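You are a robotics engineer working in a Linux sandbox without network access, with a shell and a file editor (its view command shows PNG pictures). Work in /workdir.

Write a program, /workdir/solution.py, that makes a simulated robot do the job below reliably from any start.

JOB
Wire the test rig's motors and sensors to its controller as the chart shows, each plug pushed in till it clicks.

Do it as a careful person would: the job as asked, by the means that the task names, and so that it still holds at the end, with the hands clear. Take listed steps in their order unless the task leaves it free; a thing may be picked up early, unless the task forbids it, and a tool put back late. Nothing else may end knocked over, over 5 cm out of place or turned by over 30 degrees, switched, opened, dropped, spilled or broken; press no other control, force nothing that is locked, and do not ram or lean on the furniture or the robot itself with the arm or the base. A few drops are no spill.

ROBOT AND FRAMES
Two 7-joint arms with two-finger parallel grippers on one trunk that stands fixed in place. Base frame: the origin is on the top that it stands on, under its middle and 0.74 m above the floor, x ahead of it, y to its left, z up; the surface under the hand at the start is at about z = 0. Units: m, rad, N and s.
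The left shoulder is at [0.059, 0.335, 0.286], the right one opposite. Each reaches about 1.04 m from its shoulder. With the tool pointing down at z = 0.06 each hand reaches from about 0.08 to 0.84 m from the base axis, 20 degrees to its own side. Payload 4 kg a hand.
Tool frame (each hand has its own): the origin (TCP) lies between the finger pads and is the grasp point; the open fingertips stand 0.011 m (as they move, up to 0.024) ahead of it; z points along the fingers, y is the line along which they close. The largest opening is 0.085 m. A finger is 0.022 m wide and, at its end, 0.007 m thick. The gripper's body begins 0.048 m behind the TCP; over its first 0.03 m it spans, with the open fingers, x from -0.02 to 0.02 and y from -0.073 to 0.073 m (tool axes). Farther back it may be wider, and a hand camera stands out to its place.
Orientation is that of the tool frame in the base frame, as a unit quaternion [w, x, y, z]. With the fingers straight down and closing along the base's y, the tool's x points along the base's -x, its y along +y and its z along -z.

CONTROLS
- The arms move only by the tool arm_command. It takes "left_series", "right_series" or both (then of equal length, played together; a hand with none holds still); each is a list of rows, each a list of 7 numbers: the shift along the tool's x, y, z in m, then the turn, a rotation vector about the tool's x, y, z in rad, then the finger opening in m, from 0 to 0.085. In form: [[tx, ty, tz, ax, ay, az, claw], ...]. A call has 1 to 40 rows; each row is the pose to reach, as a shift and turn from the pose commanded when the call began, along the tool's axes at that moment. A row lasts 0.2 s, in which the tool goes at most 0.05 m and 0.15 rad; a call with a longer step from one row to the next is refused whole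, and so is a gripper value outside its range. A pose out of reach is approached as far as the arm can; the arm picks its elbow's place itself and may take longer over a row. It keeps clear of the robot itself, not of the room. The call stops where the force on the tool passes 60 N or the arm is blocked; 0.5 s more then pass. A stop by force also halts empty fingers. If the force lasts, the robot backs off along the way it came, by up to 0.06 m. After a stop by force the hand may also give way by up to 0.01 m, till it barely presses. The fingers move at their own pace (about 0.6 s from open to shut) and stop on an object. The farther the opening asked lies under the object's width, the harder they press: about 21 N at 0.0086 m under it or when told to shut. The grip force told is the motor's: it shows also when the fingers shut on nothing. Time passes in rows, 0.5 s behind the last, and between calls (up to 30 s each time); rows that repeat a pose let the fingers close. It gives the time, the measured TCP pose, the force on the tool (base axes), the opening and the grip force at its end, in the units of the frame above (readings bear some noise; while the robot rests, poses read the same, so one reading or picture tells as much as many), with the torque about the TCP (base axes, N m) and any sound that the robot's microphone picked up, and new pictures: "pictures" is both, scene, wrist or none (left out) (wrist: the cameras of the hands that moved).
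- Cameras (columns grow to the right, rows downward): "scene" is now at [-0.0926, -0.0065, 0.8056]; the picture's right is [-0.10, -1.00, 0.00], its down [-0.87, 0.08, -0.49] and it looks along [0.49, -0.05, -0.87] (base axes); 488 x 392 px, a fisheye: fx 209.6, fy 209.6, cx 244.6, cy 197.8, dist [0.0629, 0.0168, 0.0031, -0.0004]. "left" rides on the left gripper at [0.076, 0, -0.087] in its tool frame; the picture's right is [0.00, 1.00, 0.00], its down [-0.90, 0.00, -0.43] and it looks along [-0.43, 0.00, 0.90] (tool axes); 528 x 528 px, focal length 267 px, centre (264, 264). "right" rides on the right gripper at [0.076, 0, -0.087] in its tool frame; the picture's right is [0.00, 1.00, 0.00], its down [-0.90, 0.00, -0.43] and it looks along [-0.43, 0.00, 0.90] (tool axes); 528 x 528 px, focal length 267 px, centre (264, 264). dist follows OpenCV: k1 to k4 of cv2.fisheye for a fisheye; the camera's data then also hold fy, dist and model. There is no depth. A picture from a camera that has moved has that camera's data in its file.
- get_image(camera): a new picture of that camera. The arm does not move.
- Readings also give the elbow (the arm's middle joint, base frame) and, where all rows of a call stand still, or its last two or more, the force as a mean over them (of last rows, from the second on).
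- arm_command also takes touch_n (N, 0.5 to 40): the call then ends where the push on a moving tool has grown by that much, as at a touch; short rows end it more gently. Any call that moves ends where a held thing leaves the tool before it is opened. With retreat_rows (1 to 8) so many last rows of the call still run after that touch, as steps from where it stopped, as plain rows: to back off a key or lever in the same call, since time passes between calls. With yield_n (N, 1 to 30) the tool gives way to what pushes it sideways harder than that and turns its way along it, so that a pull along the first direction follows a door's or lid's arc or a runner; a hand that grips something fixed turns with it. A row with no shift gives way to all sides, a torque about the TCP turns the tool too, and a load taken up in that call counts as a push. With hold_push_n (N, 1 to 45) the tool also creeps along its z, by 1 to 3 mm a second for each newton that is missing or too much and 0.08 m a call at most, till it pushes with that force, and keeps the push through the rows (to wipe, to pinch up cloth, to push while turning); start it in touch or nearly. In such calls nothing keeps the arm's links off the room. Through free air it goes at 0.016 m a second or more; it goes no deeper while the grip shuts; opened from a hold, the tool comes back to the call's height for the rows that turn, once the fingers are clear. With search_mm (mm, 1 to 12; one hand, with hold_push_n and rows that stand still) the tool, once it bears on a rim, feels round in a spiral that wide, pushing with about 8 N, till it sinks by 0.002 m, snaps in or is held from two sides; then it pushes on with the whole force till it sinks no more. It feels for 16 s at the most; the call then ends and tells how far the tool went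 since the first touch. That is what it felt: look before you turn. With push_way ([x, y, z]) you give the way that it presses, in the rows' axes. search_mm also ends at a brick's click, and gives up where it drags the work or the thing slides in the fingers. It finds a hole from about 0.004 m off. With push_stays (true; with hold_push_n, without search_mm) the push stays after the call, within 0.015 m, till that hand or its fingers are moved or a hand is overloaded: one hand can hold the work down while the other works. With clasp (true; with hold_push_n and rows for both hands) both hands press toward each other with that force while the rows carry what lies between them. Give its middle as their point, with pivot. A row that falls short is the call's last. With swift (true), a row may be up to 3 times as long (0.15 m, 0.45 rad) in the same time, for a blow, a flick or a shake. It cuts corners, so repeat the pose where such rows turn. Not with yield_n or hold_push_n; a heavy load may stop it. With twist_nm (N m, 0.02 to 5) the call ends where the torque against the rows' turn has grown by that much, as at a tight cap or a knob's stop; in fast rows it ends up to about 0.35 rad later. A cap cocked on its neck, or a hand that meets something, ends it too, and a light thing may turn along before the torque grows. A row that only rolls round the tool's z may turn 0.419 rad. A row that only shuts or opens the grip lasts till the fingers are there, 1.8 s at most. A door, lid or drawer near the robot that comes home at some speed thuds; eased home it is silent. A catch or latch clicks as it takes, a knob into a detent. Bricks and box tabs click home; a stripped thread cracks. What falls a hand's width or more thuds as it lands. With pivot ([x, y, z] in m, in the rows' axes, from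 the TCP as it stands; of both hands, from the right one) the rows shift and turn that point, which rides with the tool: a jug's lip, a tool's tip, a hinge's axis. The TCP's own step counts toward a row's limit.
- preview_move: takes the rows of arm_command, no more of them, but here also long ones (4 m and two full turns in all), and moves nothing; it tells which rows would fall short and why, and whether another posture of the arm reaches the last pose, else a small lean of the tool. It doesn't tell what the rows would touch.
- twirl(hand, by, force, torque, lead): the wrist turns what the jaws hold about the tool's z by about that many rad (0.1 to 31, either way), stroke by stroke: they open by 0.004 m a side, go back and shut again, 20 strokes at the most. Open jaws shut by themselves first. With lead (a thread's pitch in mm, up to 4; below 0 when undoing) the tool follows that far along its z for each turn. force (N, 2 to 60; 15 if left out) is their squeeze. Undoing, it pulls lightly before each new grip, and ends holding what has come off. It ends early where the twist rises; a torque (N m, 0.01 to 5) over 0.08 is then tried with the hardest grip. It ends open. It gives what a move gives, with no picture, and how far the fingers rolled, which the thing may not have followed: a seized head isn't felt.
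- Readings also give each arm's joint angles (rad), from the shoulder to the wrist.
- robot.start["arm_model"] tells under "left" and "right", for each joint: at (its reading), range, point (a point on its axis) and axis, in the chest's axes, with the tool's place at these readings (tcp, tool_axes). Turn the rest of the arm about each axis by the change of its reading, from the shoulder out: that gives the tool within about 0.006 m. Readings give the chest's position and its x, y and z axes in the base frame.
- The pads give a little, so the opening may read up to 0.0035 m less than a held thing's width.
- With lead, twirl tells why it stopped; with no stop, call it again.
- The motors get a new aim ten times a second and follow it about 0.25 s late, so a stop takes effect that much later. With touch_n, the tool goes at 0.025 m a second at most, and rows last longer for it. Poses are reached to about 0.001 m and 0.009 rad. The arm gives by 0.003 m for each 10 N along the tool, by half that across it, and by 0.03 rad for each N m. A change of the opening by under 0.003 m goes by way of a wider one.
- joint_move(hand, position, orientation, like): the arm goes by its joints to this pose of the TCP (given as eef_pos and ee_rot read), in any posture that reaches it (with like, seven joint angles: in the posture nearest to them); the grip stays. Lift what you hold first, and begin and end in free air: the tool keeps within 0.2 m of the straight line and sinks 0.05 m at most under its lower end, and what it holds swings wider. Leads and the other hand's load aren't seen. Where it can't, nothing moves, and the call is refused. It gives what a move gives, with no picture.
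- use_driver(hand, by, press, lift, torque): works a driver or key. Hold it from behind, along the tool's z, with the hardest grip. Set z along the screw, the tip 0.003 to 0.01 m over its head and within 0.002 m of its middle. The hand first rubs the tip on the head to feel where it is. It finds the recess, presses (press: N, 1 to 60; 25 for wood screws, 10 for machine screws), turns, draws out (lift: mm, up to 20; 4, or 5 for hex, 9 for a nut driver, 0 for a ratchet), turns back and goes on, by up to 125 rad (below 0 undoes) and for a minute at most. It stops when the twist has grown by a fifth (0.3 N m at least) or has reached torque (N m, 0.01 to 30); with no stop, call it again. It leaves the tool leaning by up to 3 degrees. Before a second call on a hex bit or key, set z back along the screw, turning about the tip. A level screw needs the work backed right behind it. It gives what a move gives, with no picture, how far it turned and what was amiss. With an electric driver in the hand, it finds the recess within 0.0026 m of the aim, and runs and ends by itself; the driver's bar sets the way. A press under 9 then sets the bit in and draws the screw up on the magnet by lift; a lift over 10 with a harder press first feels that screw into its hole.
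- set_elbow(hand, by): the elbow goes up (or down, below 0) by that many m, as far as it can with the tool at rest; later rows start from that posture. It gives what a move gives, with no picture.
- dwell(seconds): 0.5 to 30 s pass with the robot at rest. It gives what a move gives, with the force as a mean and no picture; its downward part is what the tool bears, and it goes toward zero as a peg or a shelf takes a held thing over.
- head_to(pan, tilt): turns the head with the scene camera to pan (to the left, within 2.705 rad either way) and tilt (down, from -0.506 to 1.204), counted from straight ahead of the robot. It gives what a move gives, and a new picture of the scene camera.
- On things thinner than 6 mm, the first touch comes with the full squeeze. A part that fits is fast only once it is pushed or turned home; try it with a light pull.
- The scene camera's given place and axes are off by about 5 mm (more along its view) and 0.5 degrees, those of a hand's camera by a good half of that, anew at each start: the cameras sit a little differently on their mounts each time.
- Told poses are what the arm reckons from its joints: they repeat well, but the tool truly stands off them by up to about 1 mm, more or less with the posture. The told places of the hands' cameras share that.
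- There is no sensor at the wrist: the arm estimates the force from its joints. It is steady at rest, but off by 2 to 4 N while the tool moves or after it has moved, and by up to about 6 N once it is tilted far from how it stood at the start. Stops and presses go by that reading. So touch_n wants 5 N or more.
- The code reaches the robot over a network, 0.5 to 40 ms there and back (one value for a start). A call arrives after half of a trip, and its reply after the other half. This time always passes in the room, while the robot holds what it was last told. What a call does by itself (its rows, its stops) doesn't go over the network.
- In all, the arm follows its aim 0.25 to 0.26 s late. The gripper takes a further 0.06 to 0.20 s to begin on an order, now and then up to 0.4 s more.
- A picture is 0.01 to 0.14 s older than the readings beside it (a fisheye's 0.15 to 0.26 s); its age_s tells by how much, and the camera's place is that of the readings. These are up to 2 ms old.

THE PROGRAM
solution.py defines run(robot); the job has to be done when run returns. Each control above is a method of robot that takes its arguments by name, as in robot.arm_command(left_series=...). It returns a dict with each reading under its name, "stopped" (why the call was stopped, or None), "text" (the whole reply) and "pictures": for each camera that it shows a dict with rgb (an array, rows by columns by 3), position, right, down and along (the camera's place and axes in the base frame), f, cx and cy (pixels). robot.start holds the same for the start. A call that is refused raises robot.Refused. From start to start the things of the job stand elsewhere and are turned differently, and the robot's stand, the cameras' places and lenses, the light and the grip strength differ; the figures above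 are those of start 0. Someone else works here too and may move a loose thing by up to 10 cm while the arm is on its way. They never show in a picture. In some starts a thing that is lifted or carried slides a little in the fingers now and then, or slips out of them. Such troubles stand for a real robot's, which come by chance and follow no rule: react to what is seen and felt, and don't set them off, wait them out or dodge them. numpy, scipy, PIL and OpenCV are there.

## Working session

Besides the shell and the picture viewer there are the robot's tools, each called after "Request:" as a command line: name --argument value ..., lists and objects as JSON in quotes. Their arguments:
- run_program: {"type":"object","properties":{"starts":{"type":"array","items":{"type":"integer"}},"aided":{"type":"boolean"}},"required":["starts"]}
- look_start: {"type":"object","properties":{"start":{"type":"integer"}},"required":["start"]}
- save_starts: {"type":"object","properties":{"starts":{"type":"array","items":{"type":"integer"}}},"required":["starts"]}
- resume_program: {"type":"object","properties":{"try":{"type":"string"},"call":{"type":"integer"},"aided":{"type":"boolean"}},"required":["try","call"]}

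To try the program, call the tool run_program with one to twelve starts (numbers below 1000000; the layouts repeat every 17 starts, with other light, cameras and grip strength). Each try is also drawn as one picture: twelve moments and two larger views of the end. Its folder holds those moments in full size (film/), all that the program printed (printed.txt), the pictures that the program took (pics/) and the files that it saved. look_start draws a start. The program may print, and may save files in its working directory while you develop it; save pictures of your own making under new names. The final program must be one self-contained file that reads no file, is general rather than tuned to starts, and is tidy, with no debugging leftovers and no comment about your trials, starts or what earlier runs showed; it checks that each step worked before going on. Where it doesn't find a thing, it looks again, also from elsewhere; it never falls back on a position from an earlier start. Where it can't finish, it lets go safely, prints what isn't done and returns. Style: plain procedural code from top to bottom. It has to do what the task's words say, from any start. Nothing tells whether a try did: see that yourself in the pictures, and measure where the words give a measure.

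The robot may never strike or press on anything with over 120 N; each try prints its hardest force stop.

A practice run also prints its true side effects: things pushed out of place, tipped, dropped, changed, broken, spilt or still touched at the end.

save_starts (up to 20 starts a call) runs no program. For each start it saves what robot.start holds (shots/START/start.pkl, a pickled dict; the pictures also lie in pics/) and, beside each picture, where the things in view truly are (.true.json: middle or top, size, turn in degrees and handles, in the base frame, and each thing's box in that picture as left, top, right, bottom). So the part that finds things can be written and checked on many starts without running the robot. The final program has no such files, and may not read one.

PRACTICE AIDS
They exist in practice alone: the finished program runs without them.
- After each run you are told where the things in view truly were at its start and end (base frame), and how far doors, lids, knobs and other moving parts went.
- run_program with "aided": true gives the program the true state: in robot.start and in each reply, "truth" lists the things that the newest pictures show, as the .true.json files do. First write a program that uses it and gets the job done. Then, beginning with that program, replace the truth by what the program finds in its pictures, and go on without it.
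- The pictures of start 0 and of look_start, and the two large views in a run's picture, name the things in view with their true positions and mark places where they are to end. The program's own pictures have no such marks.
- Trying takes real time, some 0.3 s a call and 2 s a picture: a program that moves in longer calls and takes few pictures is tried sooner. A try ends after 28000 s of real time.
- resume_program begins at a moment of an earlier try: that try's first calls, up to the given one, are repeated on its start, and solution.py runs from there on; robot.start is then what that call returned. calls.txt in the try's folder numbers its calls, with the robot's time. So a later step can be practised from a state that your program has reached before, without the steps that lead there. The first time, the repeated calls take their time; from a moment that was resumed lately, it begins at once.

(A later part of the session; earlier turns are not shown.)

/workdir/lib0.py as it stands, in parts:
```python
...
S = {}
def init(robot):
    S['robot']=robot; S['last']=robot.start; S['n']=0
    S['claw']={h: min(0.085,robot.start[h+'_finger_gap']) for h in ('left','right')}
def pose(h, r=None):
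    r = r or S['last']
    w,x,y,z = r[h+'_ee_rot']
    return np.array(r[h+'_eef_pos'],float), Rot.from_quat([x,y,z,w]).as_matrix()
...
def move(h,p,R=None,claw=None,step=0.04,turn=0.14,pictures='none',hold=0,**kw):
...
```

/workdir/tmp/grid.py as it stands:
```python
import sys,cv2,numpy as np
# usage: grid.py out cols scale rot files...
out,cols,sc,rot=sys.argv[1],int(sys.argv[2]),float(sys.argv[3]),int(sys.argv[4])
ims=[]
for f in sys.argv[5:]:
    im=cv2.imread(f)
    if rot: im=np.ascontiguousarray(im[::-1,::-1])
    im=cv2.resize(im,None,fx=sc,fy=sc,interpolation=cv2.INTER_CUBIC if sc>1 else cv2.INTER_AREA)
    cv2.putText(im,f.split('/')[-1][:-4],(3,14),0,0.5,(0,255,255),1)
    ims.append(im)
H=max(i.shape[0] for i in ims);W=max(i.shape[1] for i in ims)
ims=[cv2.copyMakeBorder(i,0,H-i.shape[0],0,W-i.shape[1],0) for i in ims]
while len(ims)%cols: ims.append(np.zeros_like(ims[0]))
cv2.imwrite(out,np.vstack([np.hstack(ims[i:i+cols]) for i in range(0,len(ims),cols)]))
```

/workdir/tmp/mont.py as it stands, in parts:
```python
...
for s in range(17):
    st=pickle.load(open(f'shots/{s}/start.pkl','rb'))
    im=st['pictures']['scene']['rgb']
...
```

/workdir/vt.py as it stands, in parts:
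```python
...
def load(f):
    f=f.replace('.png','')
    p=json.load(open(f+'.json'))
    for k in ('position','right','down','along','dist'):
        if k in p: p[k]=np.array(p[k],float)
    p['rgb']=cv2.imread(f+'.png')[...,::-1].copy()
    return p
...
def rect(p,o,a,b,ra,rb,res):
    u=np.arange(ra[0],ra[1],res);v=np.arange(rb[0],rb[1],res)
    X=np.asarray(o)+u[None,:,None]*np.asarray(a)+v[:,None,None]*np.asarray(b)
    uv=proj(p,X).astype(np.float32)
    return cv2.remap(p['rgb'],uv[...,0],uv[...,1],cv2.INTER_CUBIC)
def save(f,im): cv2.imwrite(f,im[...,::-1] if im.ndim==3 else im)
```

View /workdir/tmp/a.png

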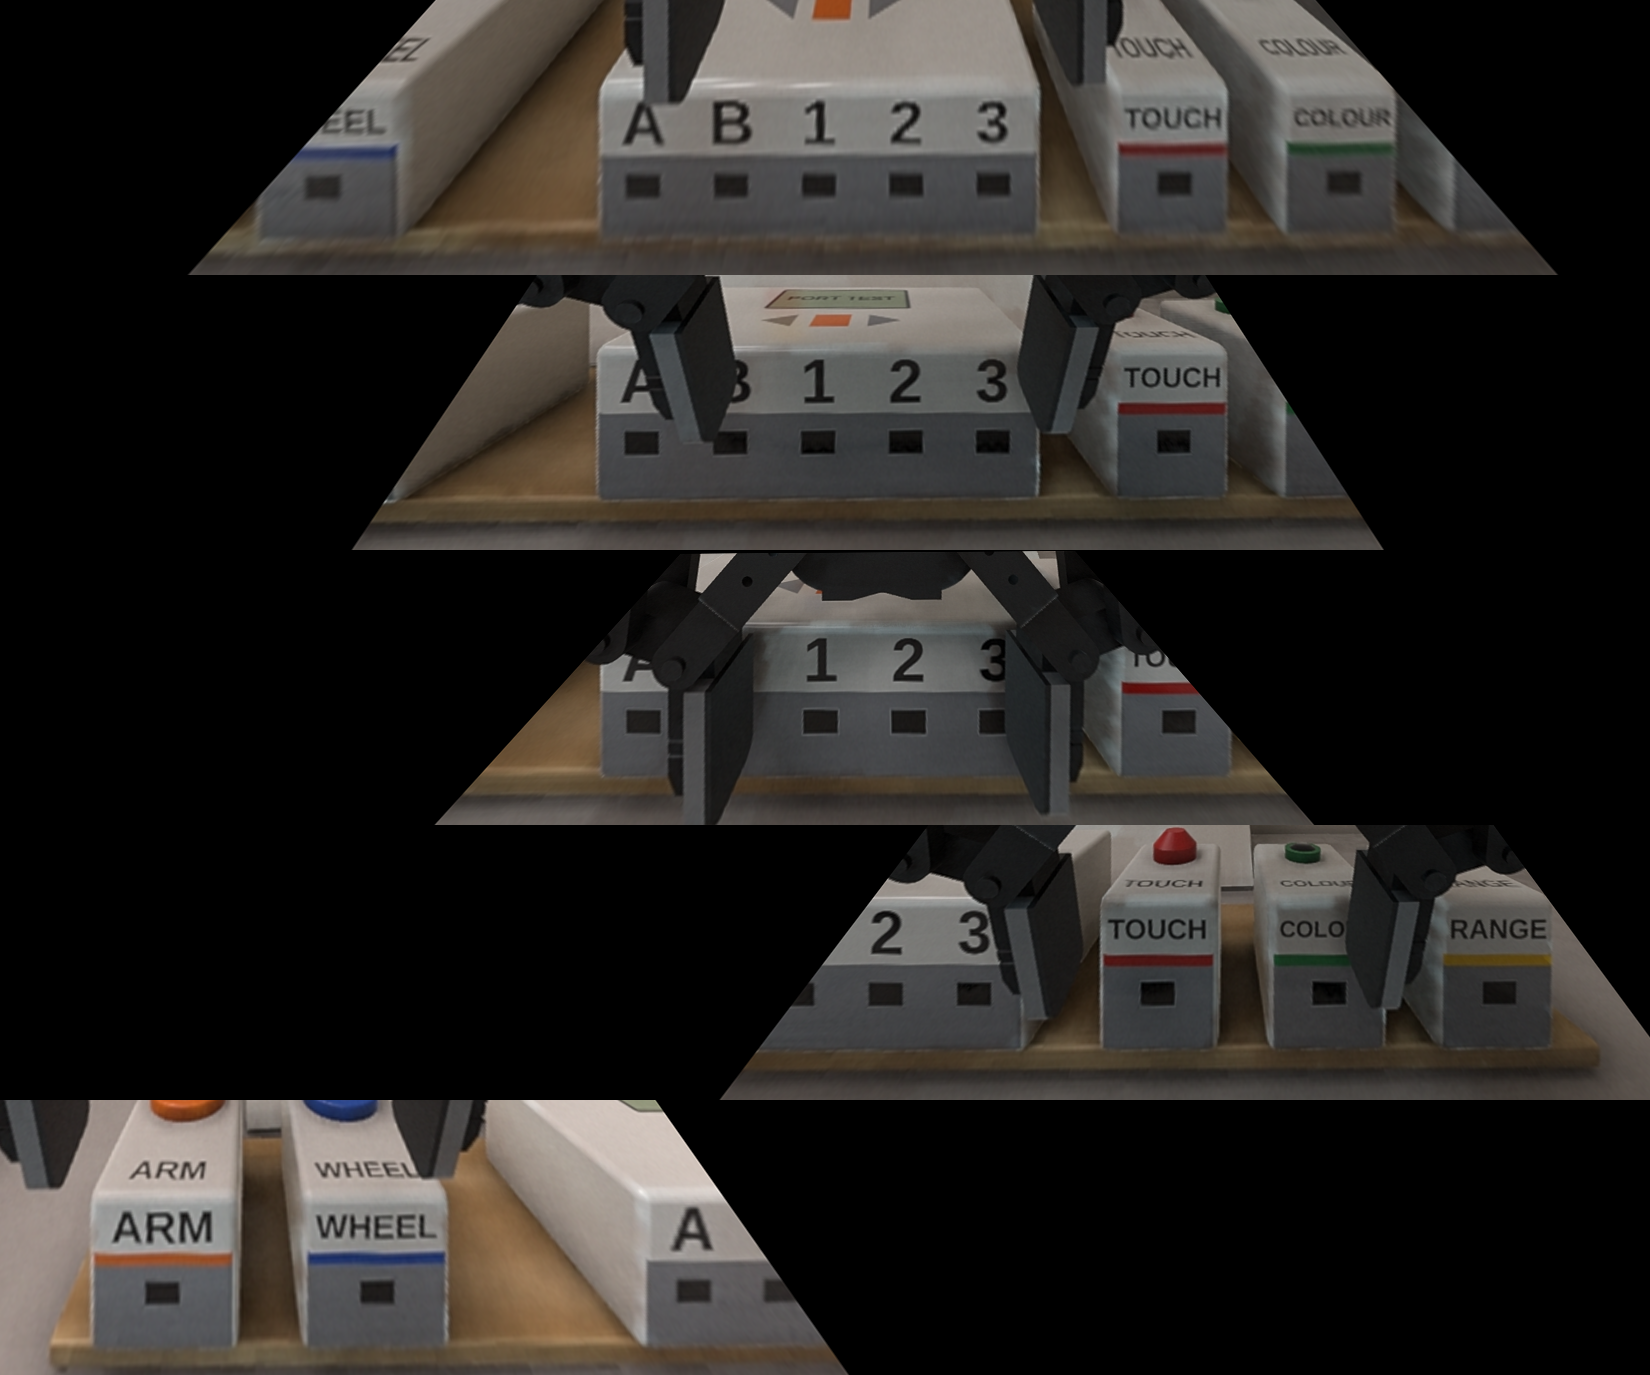

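```bash
cd /workdir; python3 - <<'E'
from vt import *
import pickle
ims=[]
for s in (0,4,7,12,2,15):
    p=load(f'shots/{s}/pics/000_scene')
    im=rect(p,[0,0,0],[0,-1,0],[-1,0,0],(-0.8,0.8),(-0.8,0.2),0.002).copy()
    for y in np.arange(-0.7,0.8,0.1):
        u=int((0.8-y)/0.002); cv2.line(im,(u,0),(u,8),(255,0,0)); cv2.putText(im,'%.1f'%y,(u-12,20),0,0.35,(255,0,0))
    for x in np.arange(-0.1,0.8,0.1):
        v=int((0.8-x)/0.002); cv2.line(im,(0,v),(8,v),(255,0,0)); cv2.putText(im,'%.1f'%x,(10,v+4),0,0.35,(255,0,0))
    cv2.putText(im,str(s),(760,490),0,0.7,(255,0,0),2)
    ims.append(im)
save('tmp/a.png',np.vstack([np.hstack(ims[i:i+2]) for i in (0,2,4)]))
for s in range(17):
    st=pickle.load(open(f'shots/{s}/start.pkl','rb')); print(s,st['right_elbow'],st['right_joint angles'],st['left_elbow'],st['left_joint angles'])
E
```

```text
0 [0.247, -0.433, 0.6479] [-0.464, 0.546, -1.112, 1.48, 0.492, 1.415, 2.477] [0.2078, 0.3811, 0.676] [-0.279, 0.394, -1.059, 1.417, 0.342, 1.525, 2.379]
1 [0.2631, -0.395, 0.6492] [-0.276, 0.543, -0.895, 1.473, 0.428, 1.328, 2.492] [0.2032, 0.338, 0.6818] [-0.012, 0.354, -0.618, 1.639, 0.216, 1.218, 2.489]
2 [0.1939, -0.3301, 0.6851] [0.061, 0.335, -0.89, 1.492, 0.262, 1.436, 2.185] [0.212, 0.4489, 0.6601] [-0.606, 0.49, -1.454, 1.573, 0.487, 1.515, 2.276]
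3 [0.1361, -0.305, 0.6989] [0.387, 0.195, -0.337, 1.499, 0.065, 1.457, 2.414] [0.1901, 0.5191, 0.639] [2.129, -0.59, 1.253, 1.747, 0.557, 1.595, 2.222]
4 [0.1472, -0.256, 0.691] [0.752, 0.272, 0.016, 1.384, -0.003, 1.484, 2.405] [0.1629, 0.3169, 0.6939] [0.182, 0.243, 0.515, 1.541, -0.12, 1.391, -2.798]
5 [0.2241, -0.315, 0.6731] [0.129, 0.41, -0.571, 1.501, 0.227, 1.299, 2.419] [0.1679, 0.4739, 0.666] [-0.871, 0.456, -1.367, 1.532, 0.447, 1.515, 2.641]
6 [0.2252, -0.4198, 0.6631] [-0.454, 0.475, -1.005, 1.482, 0.401, 1.405, 2.576] [0.113, 0.3239, 0.7031] [0.218, 0.133, -0.449, 1.536, 0.058, 1.485, 2.473]
7 [0.1608, -0.271, 0.69] [0.607, 0.267, 1.084, 1.485, -0.236, 1.531, -2.67] [0.2451, 0.2291, 0.6499] [0.529, 0.531, -0.325, 0.958, 0.162, 1.674, 2.347]
8 [0.1529, -0.5091, 0.6551] [2.004, -0.515, 1.213, 1.696, 0.48, 1.634, 2.334] [0.1929, 0.3281, 0.6849] [0.059, 0.328, -0.545, 1.545, 0.173, 1.318, 2.519]
9 [0.195, -0.3589, 0.683] [-0.159, 0.346, -0.798, 1.59, 0.253, 1.311, 2.468] [0.2091, 0.352, 0.6792] [-0.101, 0.375, -0.752, 1.618, 0.267, 1.257, 2.442]
10 [0.2239, -0.245, 0.6643] [0.525, 0.442, 1.004, 1.613, -0.384, 1.299, -2.602] [0.224, 0.1771, 0.6422] [0.773, 0.562, 0.096, 0.878, -0.052, 1.705, 2.443]
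11 [0.2541, -0.4599, 0.636] [-0.55, 0.6, -1.213, 1.573, 0.571, 1.37, 2.426] [0.125, 0.3171, 0.701] [0.29, 0.162, -0.412, 1.499, 0.068, 1.494, 2.436]
12 [0.161, -0.2321, 0.6821] [0.81, 0.342, 0.014, 1.274, -0.005, 1.525, 2.346] [0.1701, 0.272, 0.688] [0.559, 0.284, 1.105, 1.808, -0.271, 1.215, -2.515]
13 [0.1778, -0.346, 0.69] [-0.073, 0.295, -0.696, 1.4, 0.188, 1.513, 2.529] [0.1911, 0.3371, 0.6859] [-0.005, 0.325, -0.586, 1.618, 0.187, 1.255, 2.527]
14 [0.231, -0.433, 0.656] [-0.496, 0.508, -1.114, 1.45, 0.454, 1.461, 2.527] [0.22, 0.3111, 0.6751] [0.159, 0.4, -0.557, 1.419, 0.211, 1.382, 2.421]
15 [0.1391, -0.2929, 0.697] [0.496, 0.213, -0.241, 1.414, 0.049, 1.522, 2.409] [0.172, 0.499, 0.655] [-0.923, 0.515, -1.693, 1.735, 0.513, 1.487, 2.306]
16 [0.2478, -0.455, 0.641] [-0.545, 0.579, -1.175, 1.578, 0.545, 1.351, 2.445] [0.2698, 0.4809, 0.6181] [-0.583, 0.677, -1.335, 1.578, 0.665, 1.417, 2.334]
```

View /workdir/tmp/a.png

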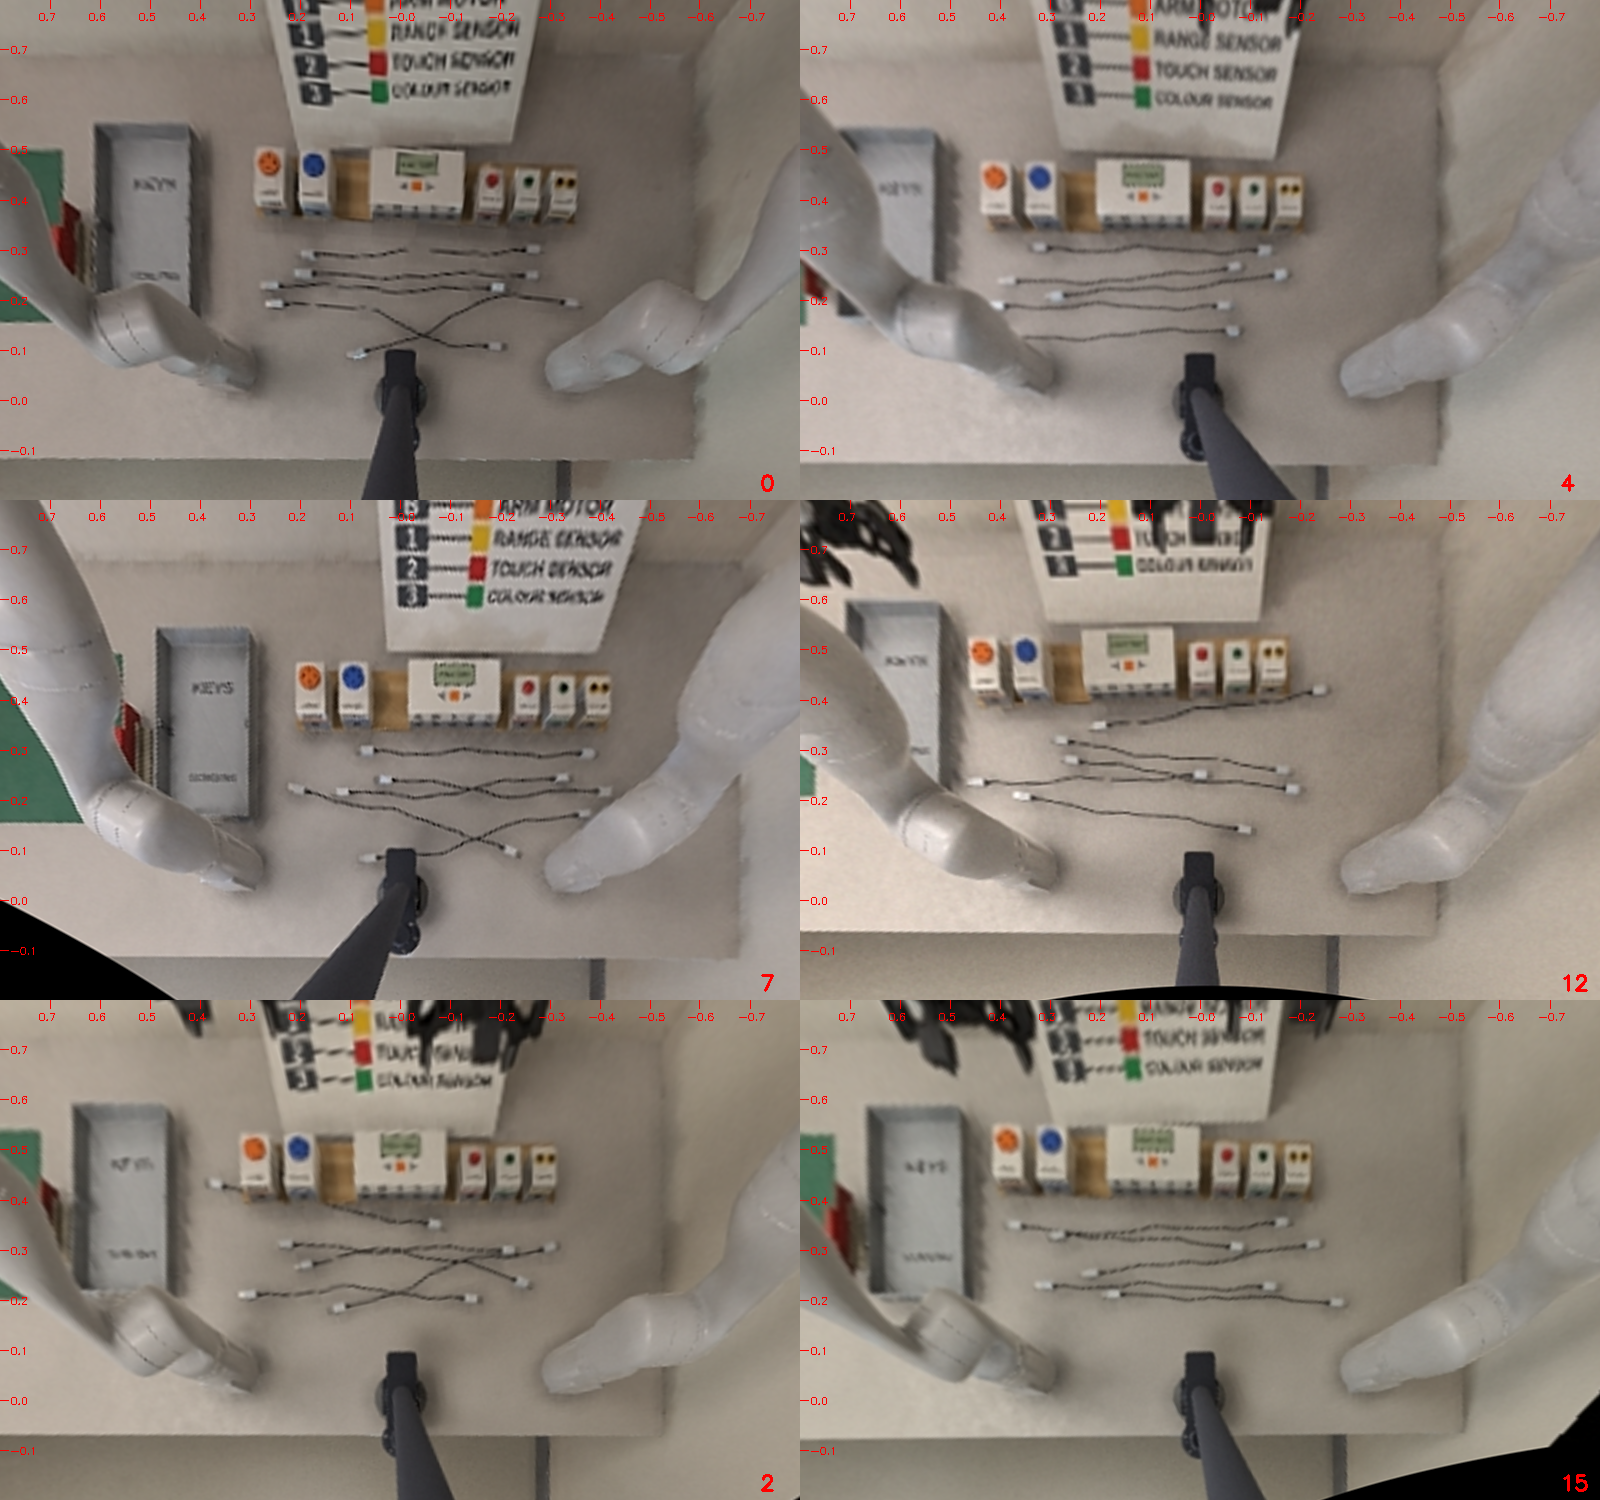

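```bash
cd /workdir; python3 - <<'E'
from vt import *
P='runs/002_start0/pics/'
ims=[]
for n in ('006_right','007_right','010_right','011_right'):
    p=load(P+n)
    row=[]
    for z in (0.013,0.0105):
        im=rect(p,[0.216,-0.19,z],[0,-1,0],[-1,0,0],(-0.04,0.04),(-0.018,0.018),0.0001).copy()
        for k in range(0,800,50): cv2.line(im,(k,0),(k,10 if k%100 else 20),(255,0,0))
        for k in range(30,360,50): cv2.line(im,(0,k),(10,k),(255,0,0))
        row.append(np.clip(im*1.5,0,255).astype(np.uint8))
    ims.append(np.hstack(row))
save('tmp/a.png',np.vstack(ims))
E
cat > kin.py <<'E'
import numpy as np, pickle
from scipy.spatial.transform import Rotation as Rot
st=pickle.load(open('/workdir/shots/0/start.pkl','rb'))
M=st['arm_model']; CH=np.array(st['chest position'])
DOWN=np.array([[-1.,0,0],[0,1,0],[0,0,-1]])
def ori(yaw=0,pitch=0,roll=0):
    return Rot.from_euler('z',yaw).as_matrix()@Rot.from_euler('y',-pitch).as_matrix()@Rot.from_euler('x',roll).as_matrix()@DOWN
def fk(h,q):
    m=M[h];R=np.eye(3);t=CH.copy();P=[];A=[]
    for i in range(7):
        a=np.array(m['axis'][i]);a/=np.linalg.norm(a);p=np.array(m['point'][i])
        P.append(R@p+t);A.append(R@a)
        Q=Rot.from_rotvec(a*(q[i]-m['at'][i])).as_matrix()
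        t=t+R@(p-Q@p);R=R@Q
    return R@np.array(m['tcp'])+t,R@np.array(m['tool_axes']).T,np.array(P),np.array(A)
def ik(h,p,R,q3,flip):
    s=1 if h=='left' else -1
    w=np.array(p)-0.3095*R[:,2]-np.array([0.06,0.33*s,0.286])
    a=np.arctan2(w[1],w[0])
    q=np.array([-s*a+q3*0.6,0.7,q3,1.6,-q3*0.7,0.9,0.]);
    yaw=np.arctan2(R[1,1],R[0,1])-np.pi/2
    q[6]=np.pi+s*(a-yaw)
    if flip: q[4]+=np.pi;q[5]*=-1;q[6]+=np.pi
    for it in range(60):
        x,Q,P,A=fk(h,q)
        e=np.r_[p-x,Rot.from_matrix(R@Q.T).as_rotvec()]
        if np.linalg.norm(e)<1e-5: break
        J=np.vstack([np.cross(A,x-P).T,A.T]);J[:,2]=0
        d=J.T@np.linalg.solve(J@J.T+1e-4*np.eye(6),e)
        q+=d*min(1,0.4/abs(d).max())
    return (q+np.pi)%(2*np.pi)-np.pi,np.linalg.norm(e),P[3]
if __name__=='__main__':
    np.set_printoptions(precision=3,suppress=True)
    print(fk('right',[-0.136, 1.021, -1.497, 2.531, 1.281, 1.112, -0.604])[0],'0.2248, -0.1878, 0.0613')
    print(fk('left',[-0.007, 0.173, -0.775, 2.527, 0.925, 0.417, 1.548])[0],'0.3007, 0.208, 0.1315')
    for p,y in (([0.281,0.184,0.15],1.57),([0.281,0.184,0.025],1.57),([0.3,-0.026,0.05],0),([0.3,-0.3,0.05],0),([0.3,-0.15,0.25],0)):
        for q3 in (-0.5,0.5):
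            print(p,y,ik('right',p,ori(y),q3,1))
E
python3 kin.py
```

```text
[ 0.225 -0.188  0.061] 0.2248, -0.1878, 0.0613
[0.301 0.208 0.131] 0.3007, 0.208, 0.1315
[0.281, 0.184, 0.15] 1.57 (array([ 0.904,  0.785, -0.5  ,  1.301, -2.761, -1.15 ,  0.135]), np.float64(4.125384884143607e-07), array([ 0.247, -0.102,  0.586]))
[0.281, 0.184, 0.15] 1.57 (array([ 1.431,  0.756,  0.5  ,  1.327,  2.773, -1.15 ,  0.674]), np.float64(4.024592430653481e-07), array([ 0.107, -0.043,  0.59 ]))
[0.281, 0.184, 0.025] 1.57 (array([ 0.897,  0.967, -0.5  ,  1.408, -2.614, -0.901,  0.025]), np.float64(1.5558359343560896e-06), array([ 0.28 , -0.064,  0.527]))
[0.281, 0.184, 0.025] 1.57 (array([ 1.436,  0.939,  0.5  ,  1.434,  2.626, -0.901,  0.784]), np.float64(1.0367558441943893e-06), array([0.112, 0.007, 0.532]))
[0.3, -0.026, 0.05] 0 (array([ 0.549,  0.662, -0.5  ,  2.031, -2.579, -0.585, -1.44 ]), np.float64(1.9985067140177883e-08), array([ 0.282, -0.202,  0.62 ]))
[0.3, -0.026, 0.05] 0 (array([ 1.256,  0.631,  0.5  ,  2.057,  2.601, -0.583, -0.376]), np.float64(2.22096453365718e-08), array([ 0.143, -0.093,  0.624]))
[0.3, -0.3, 0.05] 0 (array([-0.261,  0.496, -0.5  ,  2.488, -2.297, -0.31 , -1.006]), np.float64(8.402061728625309e-06), array([ 0.249, -0.387,  0.657]))
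[0.3, -0.3, 0.05] 0 (array([ 0.503,  0.464,  0.5  ,  2.513,  2.34 , -0.304,  0.729]), np.float64(6.10513059949727e-07), array([ 0.23 , -0.243,  0.661]))
[0.3, -0.15, 0.25] 0 (array([ 0.17 ,  0.074, -0.5  ,  1.991, -3.101, -1.086, -0.688]), np.float64(5.826786313555225e-07), array([ 0.089, -0.331,  0.706]))
[0.3, -0.15, 0.25] 0 (array([ 1.117,  0.044,  0.5  ,  2.018,  3.118, -1.086, -0.606]), np.float64(1.0704666928959619e-06), array([ 0.075, -0.313,  0.706]))
```

View /workdir/tmp/a.png

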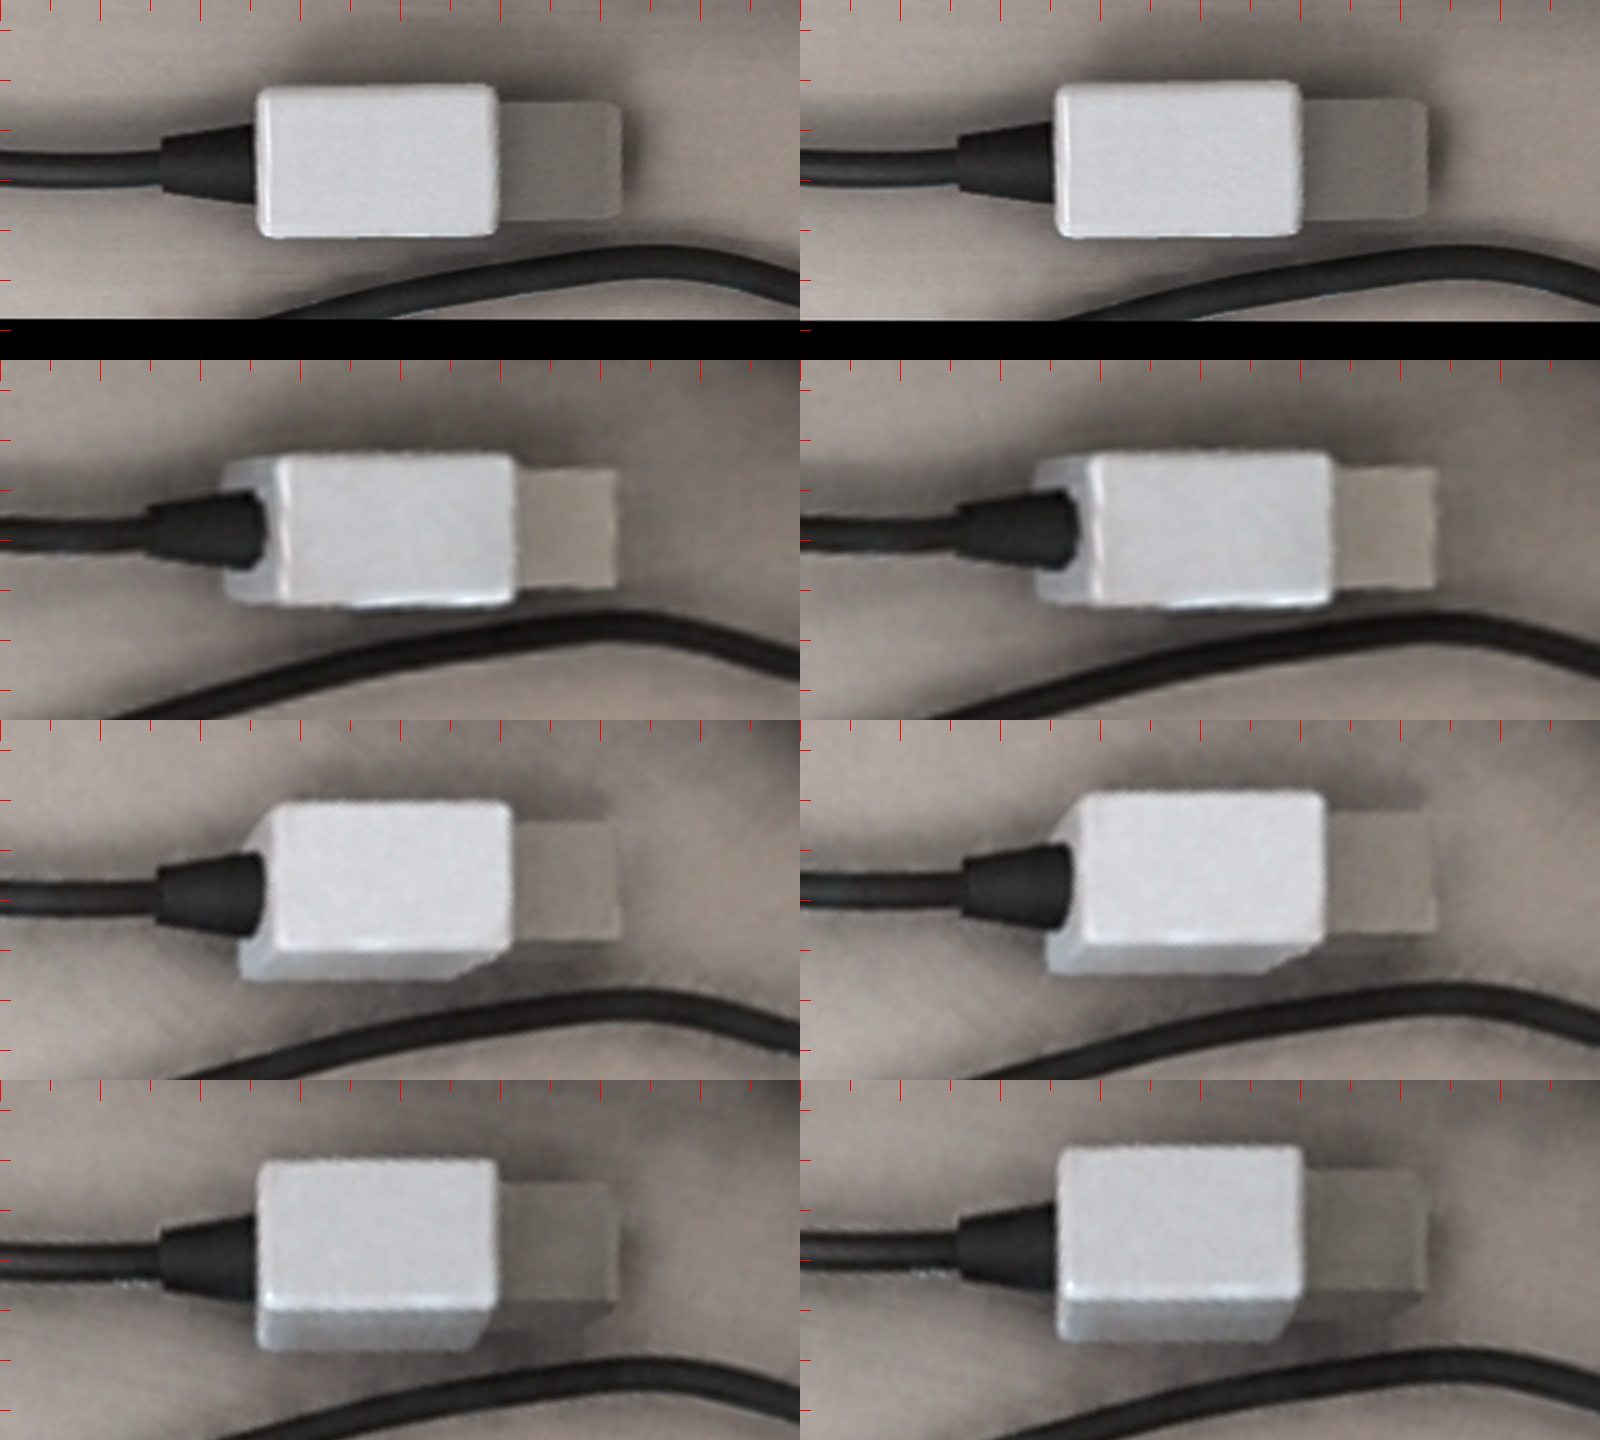

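```bash
cd /workdir; cat >> lib0.py <<'E'
np.set_printoptions(precision=4,suppress=True,linewidth=200)
def quat(R):
    x,y,z,w=Rot.from_matrix(R).as_quat(); return [float(w),float(x),float(y),float(z)]
def jm(h,p,R,like=None):
    a=dict(hand=h,position=[float(v) for v in p],orientation=quat(R))
    if like is not None: a['like']=[float(v) for v in like]
    try: r=S['robot'].joint_move(**a)
    except S['robot'].Refused as e:
        print('REFUSED',e); return S['last']
    S['last']=r; return r
STD=('clock','left_','right_','chest','head pan','left joints allow','right joints allow')
def show(tag,h,r=None):
    r=r or S['last']
    p,R=pose(h,r)
    print(tag,'t',r['clock'],'p',p,'yaw %.1f'%(np.degrees(np.arctan2(R[1,1],R[0,1]))-90),'q',r[h+'_joint angles'],'el',r[h+'_elbow'],'F',r[h+'_ft_force'],'gap',r[h+'_finger_gap'],r[h+'_grip_force'])
    for l in r['text'].split('\n'):
        if not l.startswith(STD): print('     |',l)
E
cat lib0.py > solution.py; cat >> solution.py <<'E'
def run(robot):
    init(robot); h='right'
    robot.head_to(pan=0.0,tilt=1.1)
    move('left',[0.3,0.42,0.3],ori(0.6)); show('park','left')
    jm(h,[0.3,-0.026,0.2],ori(),[ 0.549,  0.3, -0.5  ,  2.031, -2.579, -0.9, -1.44 ]); show('flip',h)
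    move(h,[0.281,0.184,0.15],ori(np.pi/2),claw=0.032); show('over',h)
    move(h,[0.281,0.183,0.06],ori(np.radians(91)),pictures='wrist'); show('low',h)
    move(h,[0.281,0.181,0.026],ori(np.radians(91)),step=0.02,pictures='wrist'); show('down',h)
    move(h,[0.281,0.181,0.020],ori(np.radians(91)),step=0.002,touch_n=8); show('touch',h)
    p,R=pose(h)
    move(h,p+[0,0,0.002],R); show('up',h)
    move(h,pose(h)[0],R,claw=0.0,hold=2,pictures='wrist'); show('shut',h)
    move(h,[0.281,0.181,0.08],R,step=0.02,pictures='both'); show('lift',h)
    move(h,[0.28,-0.026,0.08],ori(np.radians(-2)),step=0.02,pictures='both'); show('carry',h)
    move(h,[0.305,-0.0255,p[2]+0.002+0.0295],ori(np.radians(-2)),step=0.02,pictures='both'); show('pre',h)
    move(h,pose(h)[0]+[0.035,-0.001,0],step=0.002,touch_n=12,pictures='both'); show('push',h)
    r=robot.dwell(seconds=0.5); S['last']=r; show('dwell',h)
    print(r.keys())
E
```

```text
(no output)
```

Request:
run_program --starts '[0]'

```text
start 0: the program ran to its end; ended at 33 s after 14 calls; force stops 0; side effects: rig5 lead a is still touched; picture: runs/003_start0/film.png
truly, at the start (base frame, m): black lead middle [0.16, -0.123, 0.003]; lead plug middle [0.088, 0.084, 0.007], turned 16.0 degrees; lead plug middle [0.186, -0.334, 0.007], turned 171.0 degrees; black lead middle [0.15, 0.028, 0.004]; lead plug middle [0.184, 0.243, 0.007], turned 2.0 degrees; lead plug middle [0.102, -0.185, 0.007], turned 178.0 degrees; black lead middle [0.217, 0.031, 0.003]; lead plug middle [0.22, 0.253, 0.007], turned -1.0 degrees; lead plug middle [0.216, -0.19, 0.007], turned -180.0 degrees; black lead middle [0.242, -0.035, 0.003]; lead plug middle [0.244, 0.187, 0.007], turned -1.0 degrees; black lead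 middle [0.286, -0.038, 0.003]; lead plug middle [0.281, 0.184, 0.007], turned 1.0 degrees; lead plug middle [0.291, -0.259, 0.007], turned -179.0 degrees; wiring chart middle [0.582, -0.005, 0.133], turned -88.0 degrees; test rig middle [0.401, -0.029, 0.043], turned -92.0 degrees
truly, at the end (base frame, m): black lead middle [0.16, -0.123, 0.003]; lead plug middle [0.088, 0.084, 0.007], turned 16.0 degrees; lead plug middle [0.186, -0.334, 0.007], turned 171.0 degrees; black lead middle [0.15, 0.028, 0.004]; lead plug middle [0.102, -0.185, 0.007], turned 178.0 degrees; black lead middle [0.217, 0.031, 0.003]; lead plug middle [0.22, 0.253, 0.007], turned -1.0 degrees; lead plug middle [0.216, -0.19, 0.007], turned -180.0 degrees; black lead middle [0.241, -0.035, 0.003]; lead plug middle [0.239, 0.187, 0.007], turned 1.0 degrees; black lead middle [0.244, -0.141, 0.014]; lead plug middle [0.33, -0.027, 0.036], turned -92.0 degrees; test rig middle [0.401, -0.029, 0.043], turned -92.0 degrees; wiring chart middle [0.582, -0.005, 0.133], turned -88.0 degrees; cleaning caddy middle [0.33, 0.485, 0.023], turned -90.0 degrees; red divider middle [0.28, 0.632, 0.034], turned 0.0 degrees
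 el [0.3199, -0.1169, 0.539] F [2.1, -0.2, 1.0] gap 0.0325 0.0
low t 18.9 p [0.2815 0.1829 0.0604] yaw -269.2 q [0.714, 1.049, -0.918, 1.386, -2.281, -1.126, -0.168] el [0.3391, -0.0991, 0.5001] F [1.7, 0.1, 0.0] gap 0.0325 0.1
down t 19.8 p [0.2811 0.1819 0.0306] yaw -269.1 q [0.726, 1.089, -0.887, 1.407, -2.244, -1.075, -0.194] el [0.3422, -0.09, 0.485] F [1.1, -1.1, 10.3] gap 0.0329 0.8
touch t 21.3 p [0.2809 0.1814 0.0242] yaw -269.2 q [0.724, 1.098, -0.881, 1.41, -2.241, -1.063, -0.197] el [0.3441, -0.089, 0.482] F [-0.6, -1.6, 2.4] gap 0.0318 0.1
     | stopped in row 5 (right hand): the force on the tool changed by as much as was asked; the commanded pose now lies on the row's line, as far along as the tool got
up t 22.1 p [0.2802 0.1809 0.0259] yaw -269.0 q [0.728, 1.093, -0.881, 1.414, -2.239, -1.065, -0.199] el [0.342, -0.089, 0.484] F [1.5, 0.3, -1.6] gap 0.0318 0.1
shut t 23.2 p [0.2803 0.1809 0.0261] yaw -269.0 q [0.728, 1.093, -0.881, 1.414, -2.239, -1.065, -0.199] el [0.342, -0.089, 0.484] F [0.8, -0.2, -0.9] gap 0.015 20.5
lift t 24.3 p [0.2814 0.1807 0.0804] yaw -269.4 q [0.707, 1.019, -0.934, 1.377, -2.304, -1.161, -0.157] el [0.3362, -0.1052, 0.51] F [1.2, -0.7, -0.8] gap 0.015 20.9
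carry t 27.3 p [ 0.2802 -0.0264  0.0792] yaw -1.7 q [0.518, 0.595, -0.592, 2.047, -2.604, -0.653, -1.497] el [0.2659, -0.22, 0.6359] F [0.3, 0.9, -1.0] gap 0.015 21.5
pre t 28.2 p [ 0.3051 -0.0252  0.0552] yaw -2.2 q [0.508, 0.667, -0.546, 2.014, -2.557, -0.618, -1.487] el [0.288, -0.21, 0.6189] F [1.8, 0.0, 1.3] gap 0.015 20.6
push t 31.8 p [ 0.328  -0.0269  0.0553] yaw -2.2 q [0.469, 0.686, -0.55, 1.967, -2.555, -0.651, -1.438] el [0.298, -0.2163, 0.613] F [5.9, -0.2, -0.8] gap 0.015 20.6
     | heard: snap
     | stopped in row 15 (right hand): the force on the tool changed by as much as was asked; the commanded pose now lies on the row's line, as far along as the tool got
dwell t 32.9 p [ 0.328  -0.0269  0.0553] yaw -2.2 q [0.469, 0.686, -0.55, 1.967, -2.555, -0.651, -1.436] el [0.298, -0.2163, 0.613] F [6.1, -0.4, -0.9] gap 0.015 20.7
dict_keys(['stopped', 'text', 'clock', 'left_eef_pos', 'left_ee_rot', 'left_ft_force', 'left_mean force', 'left_ft_torque', 'left_finger_gap', 'left_grip_force', 'left_joint angles', 'left_elbow', 'right_eef_pos', 'right_ee_rot', 'right_ft_force', 'right_mean force', 'right_ft_torque', 'right_finger_gap', 'right_grip_force', 'right_joint angles', 'right_elbow', 'chest position', 'chest axes', 'head pan, tilt', 'pictures'])
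```

```bash
cd /workdir; head -8 runs/003_start0/printed.txt; P=runs/003_start0/pics; ls $P | grep png | tr '\n' ' '; python3 tmp/grid.py tmp/a.png 3 1 1 $(ls $P/*_right.png | tail -n +2); python3 - <<'E'
from vt import *
import glob
ims=[rect(load(f),[0,0,0],[0,-1,0],[-1,0,0],(-0.4,0.4),(-0.5,-0.0),0.001) for f in sorted(glob.glob('runs/003_start0/pics/*_scene.png'))[-4:]]
save('tmp/b.png',np.vstack([np.hstack(ims[:2]),np.hstack(ims[2:])]))
E
```

```text
park t 3.4 p [0.3    0.42   0.2996] yaw 34.1 q [-1.108, -0.11, -0.653, 1.963, -0.07, 1.269, 3.026] el [0.032, 0.2879, 0.7039] F [-0.6, 1.2, -0.8] gap 0.0851 0.1
flip t 14.8 p [ 0.2998 -0.0261  0.1998] yaw 0.2 q [0.335, 0.415, -0.771, 1.843, -2.806, -1.019, -1.239] el [0.2189, -0.2821, 0.6731] F [2.3, -0.3, 1.5] gap 0.0851 0.0
over t 17.7 p [0.2817 0.1841 0.1499] yaw 90.0 q [0.71, 0.937, -0.983, 1.293, -2.367, -1.3, -0.119] el [0.3199, -0.1169, 0.539] F [2.1, -0.2, 1.0] gap 0.0325 0.0
low t 18.9 p [0.2815 0.1829 0.0604] yaw -269.2 q [0.714, 1.049, -0.918, 1.386, -2.281, -1.126, -0.168] el [0.3391, -0.0991, 0.5001] F [1.7, 0.1, 0.0] gap 0.0325 0.1
down t 19.8 p [0.2811 0.1819 0.0306] yaw -269.1 q [0.726, 1.089, -0.887, 1.407, -2.244, -1.075, -0.194] el [0.3422, -0.09, 0.485] F [1.1, -1.1, 10.3] gap 0.0329 0.8
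touch t 21.3 p [0.2809 0.1814 0.0242] yaw -269.2 q [0.724, 1.098, -0.881, 1.41, -2.241, -1.063, -0.197] el [0.3441, -0.089, 0.482] F [-0.6, -1.6, 2.4] gap 0.0318 0.1
     | stopped in row 5 (right hand): the force on the tool changed by as much as was asked; the commanded pose now lies on the row's line, as far along as the tool got
up t 22.1 p [0.2802 0.1809 0.0259] yaw -269.0 q [0.728, 1.093, -0.881, 1.414, -2.239, -1.065, -0.199] el [0.342, -0.089, 0.484] F [1.5, 0.3, -1.6] gap 0.0318 0.1
000_left.png 000_right.png 000_scene.png 001_scene.png 006_right.png 007_right.png 011_right.png 012_right.png 012_scene.png 013_right.png 013_scene.png 014_right.png 014_scene.png 015_right.png 015_scene.png 
```

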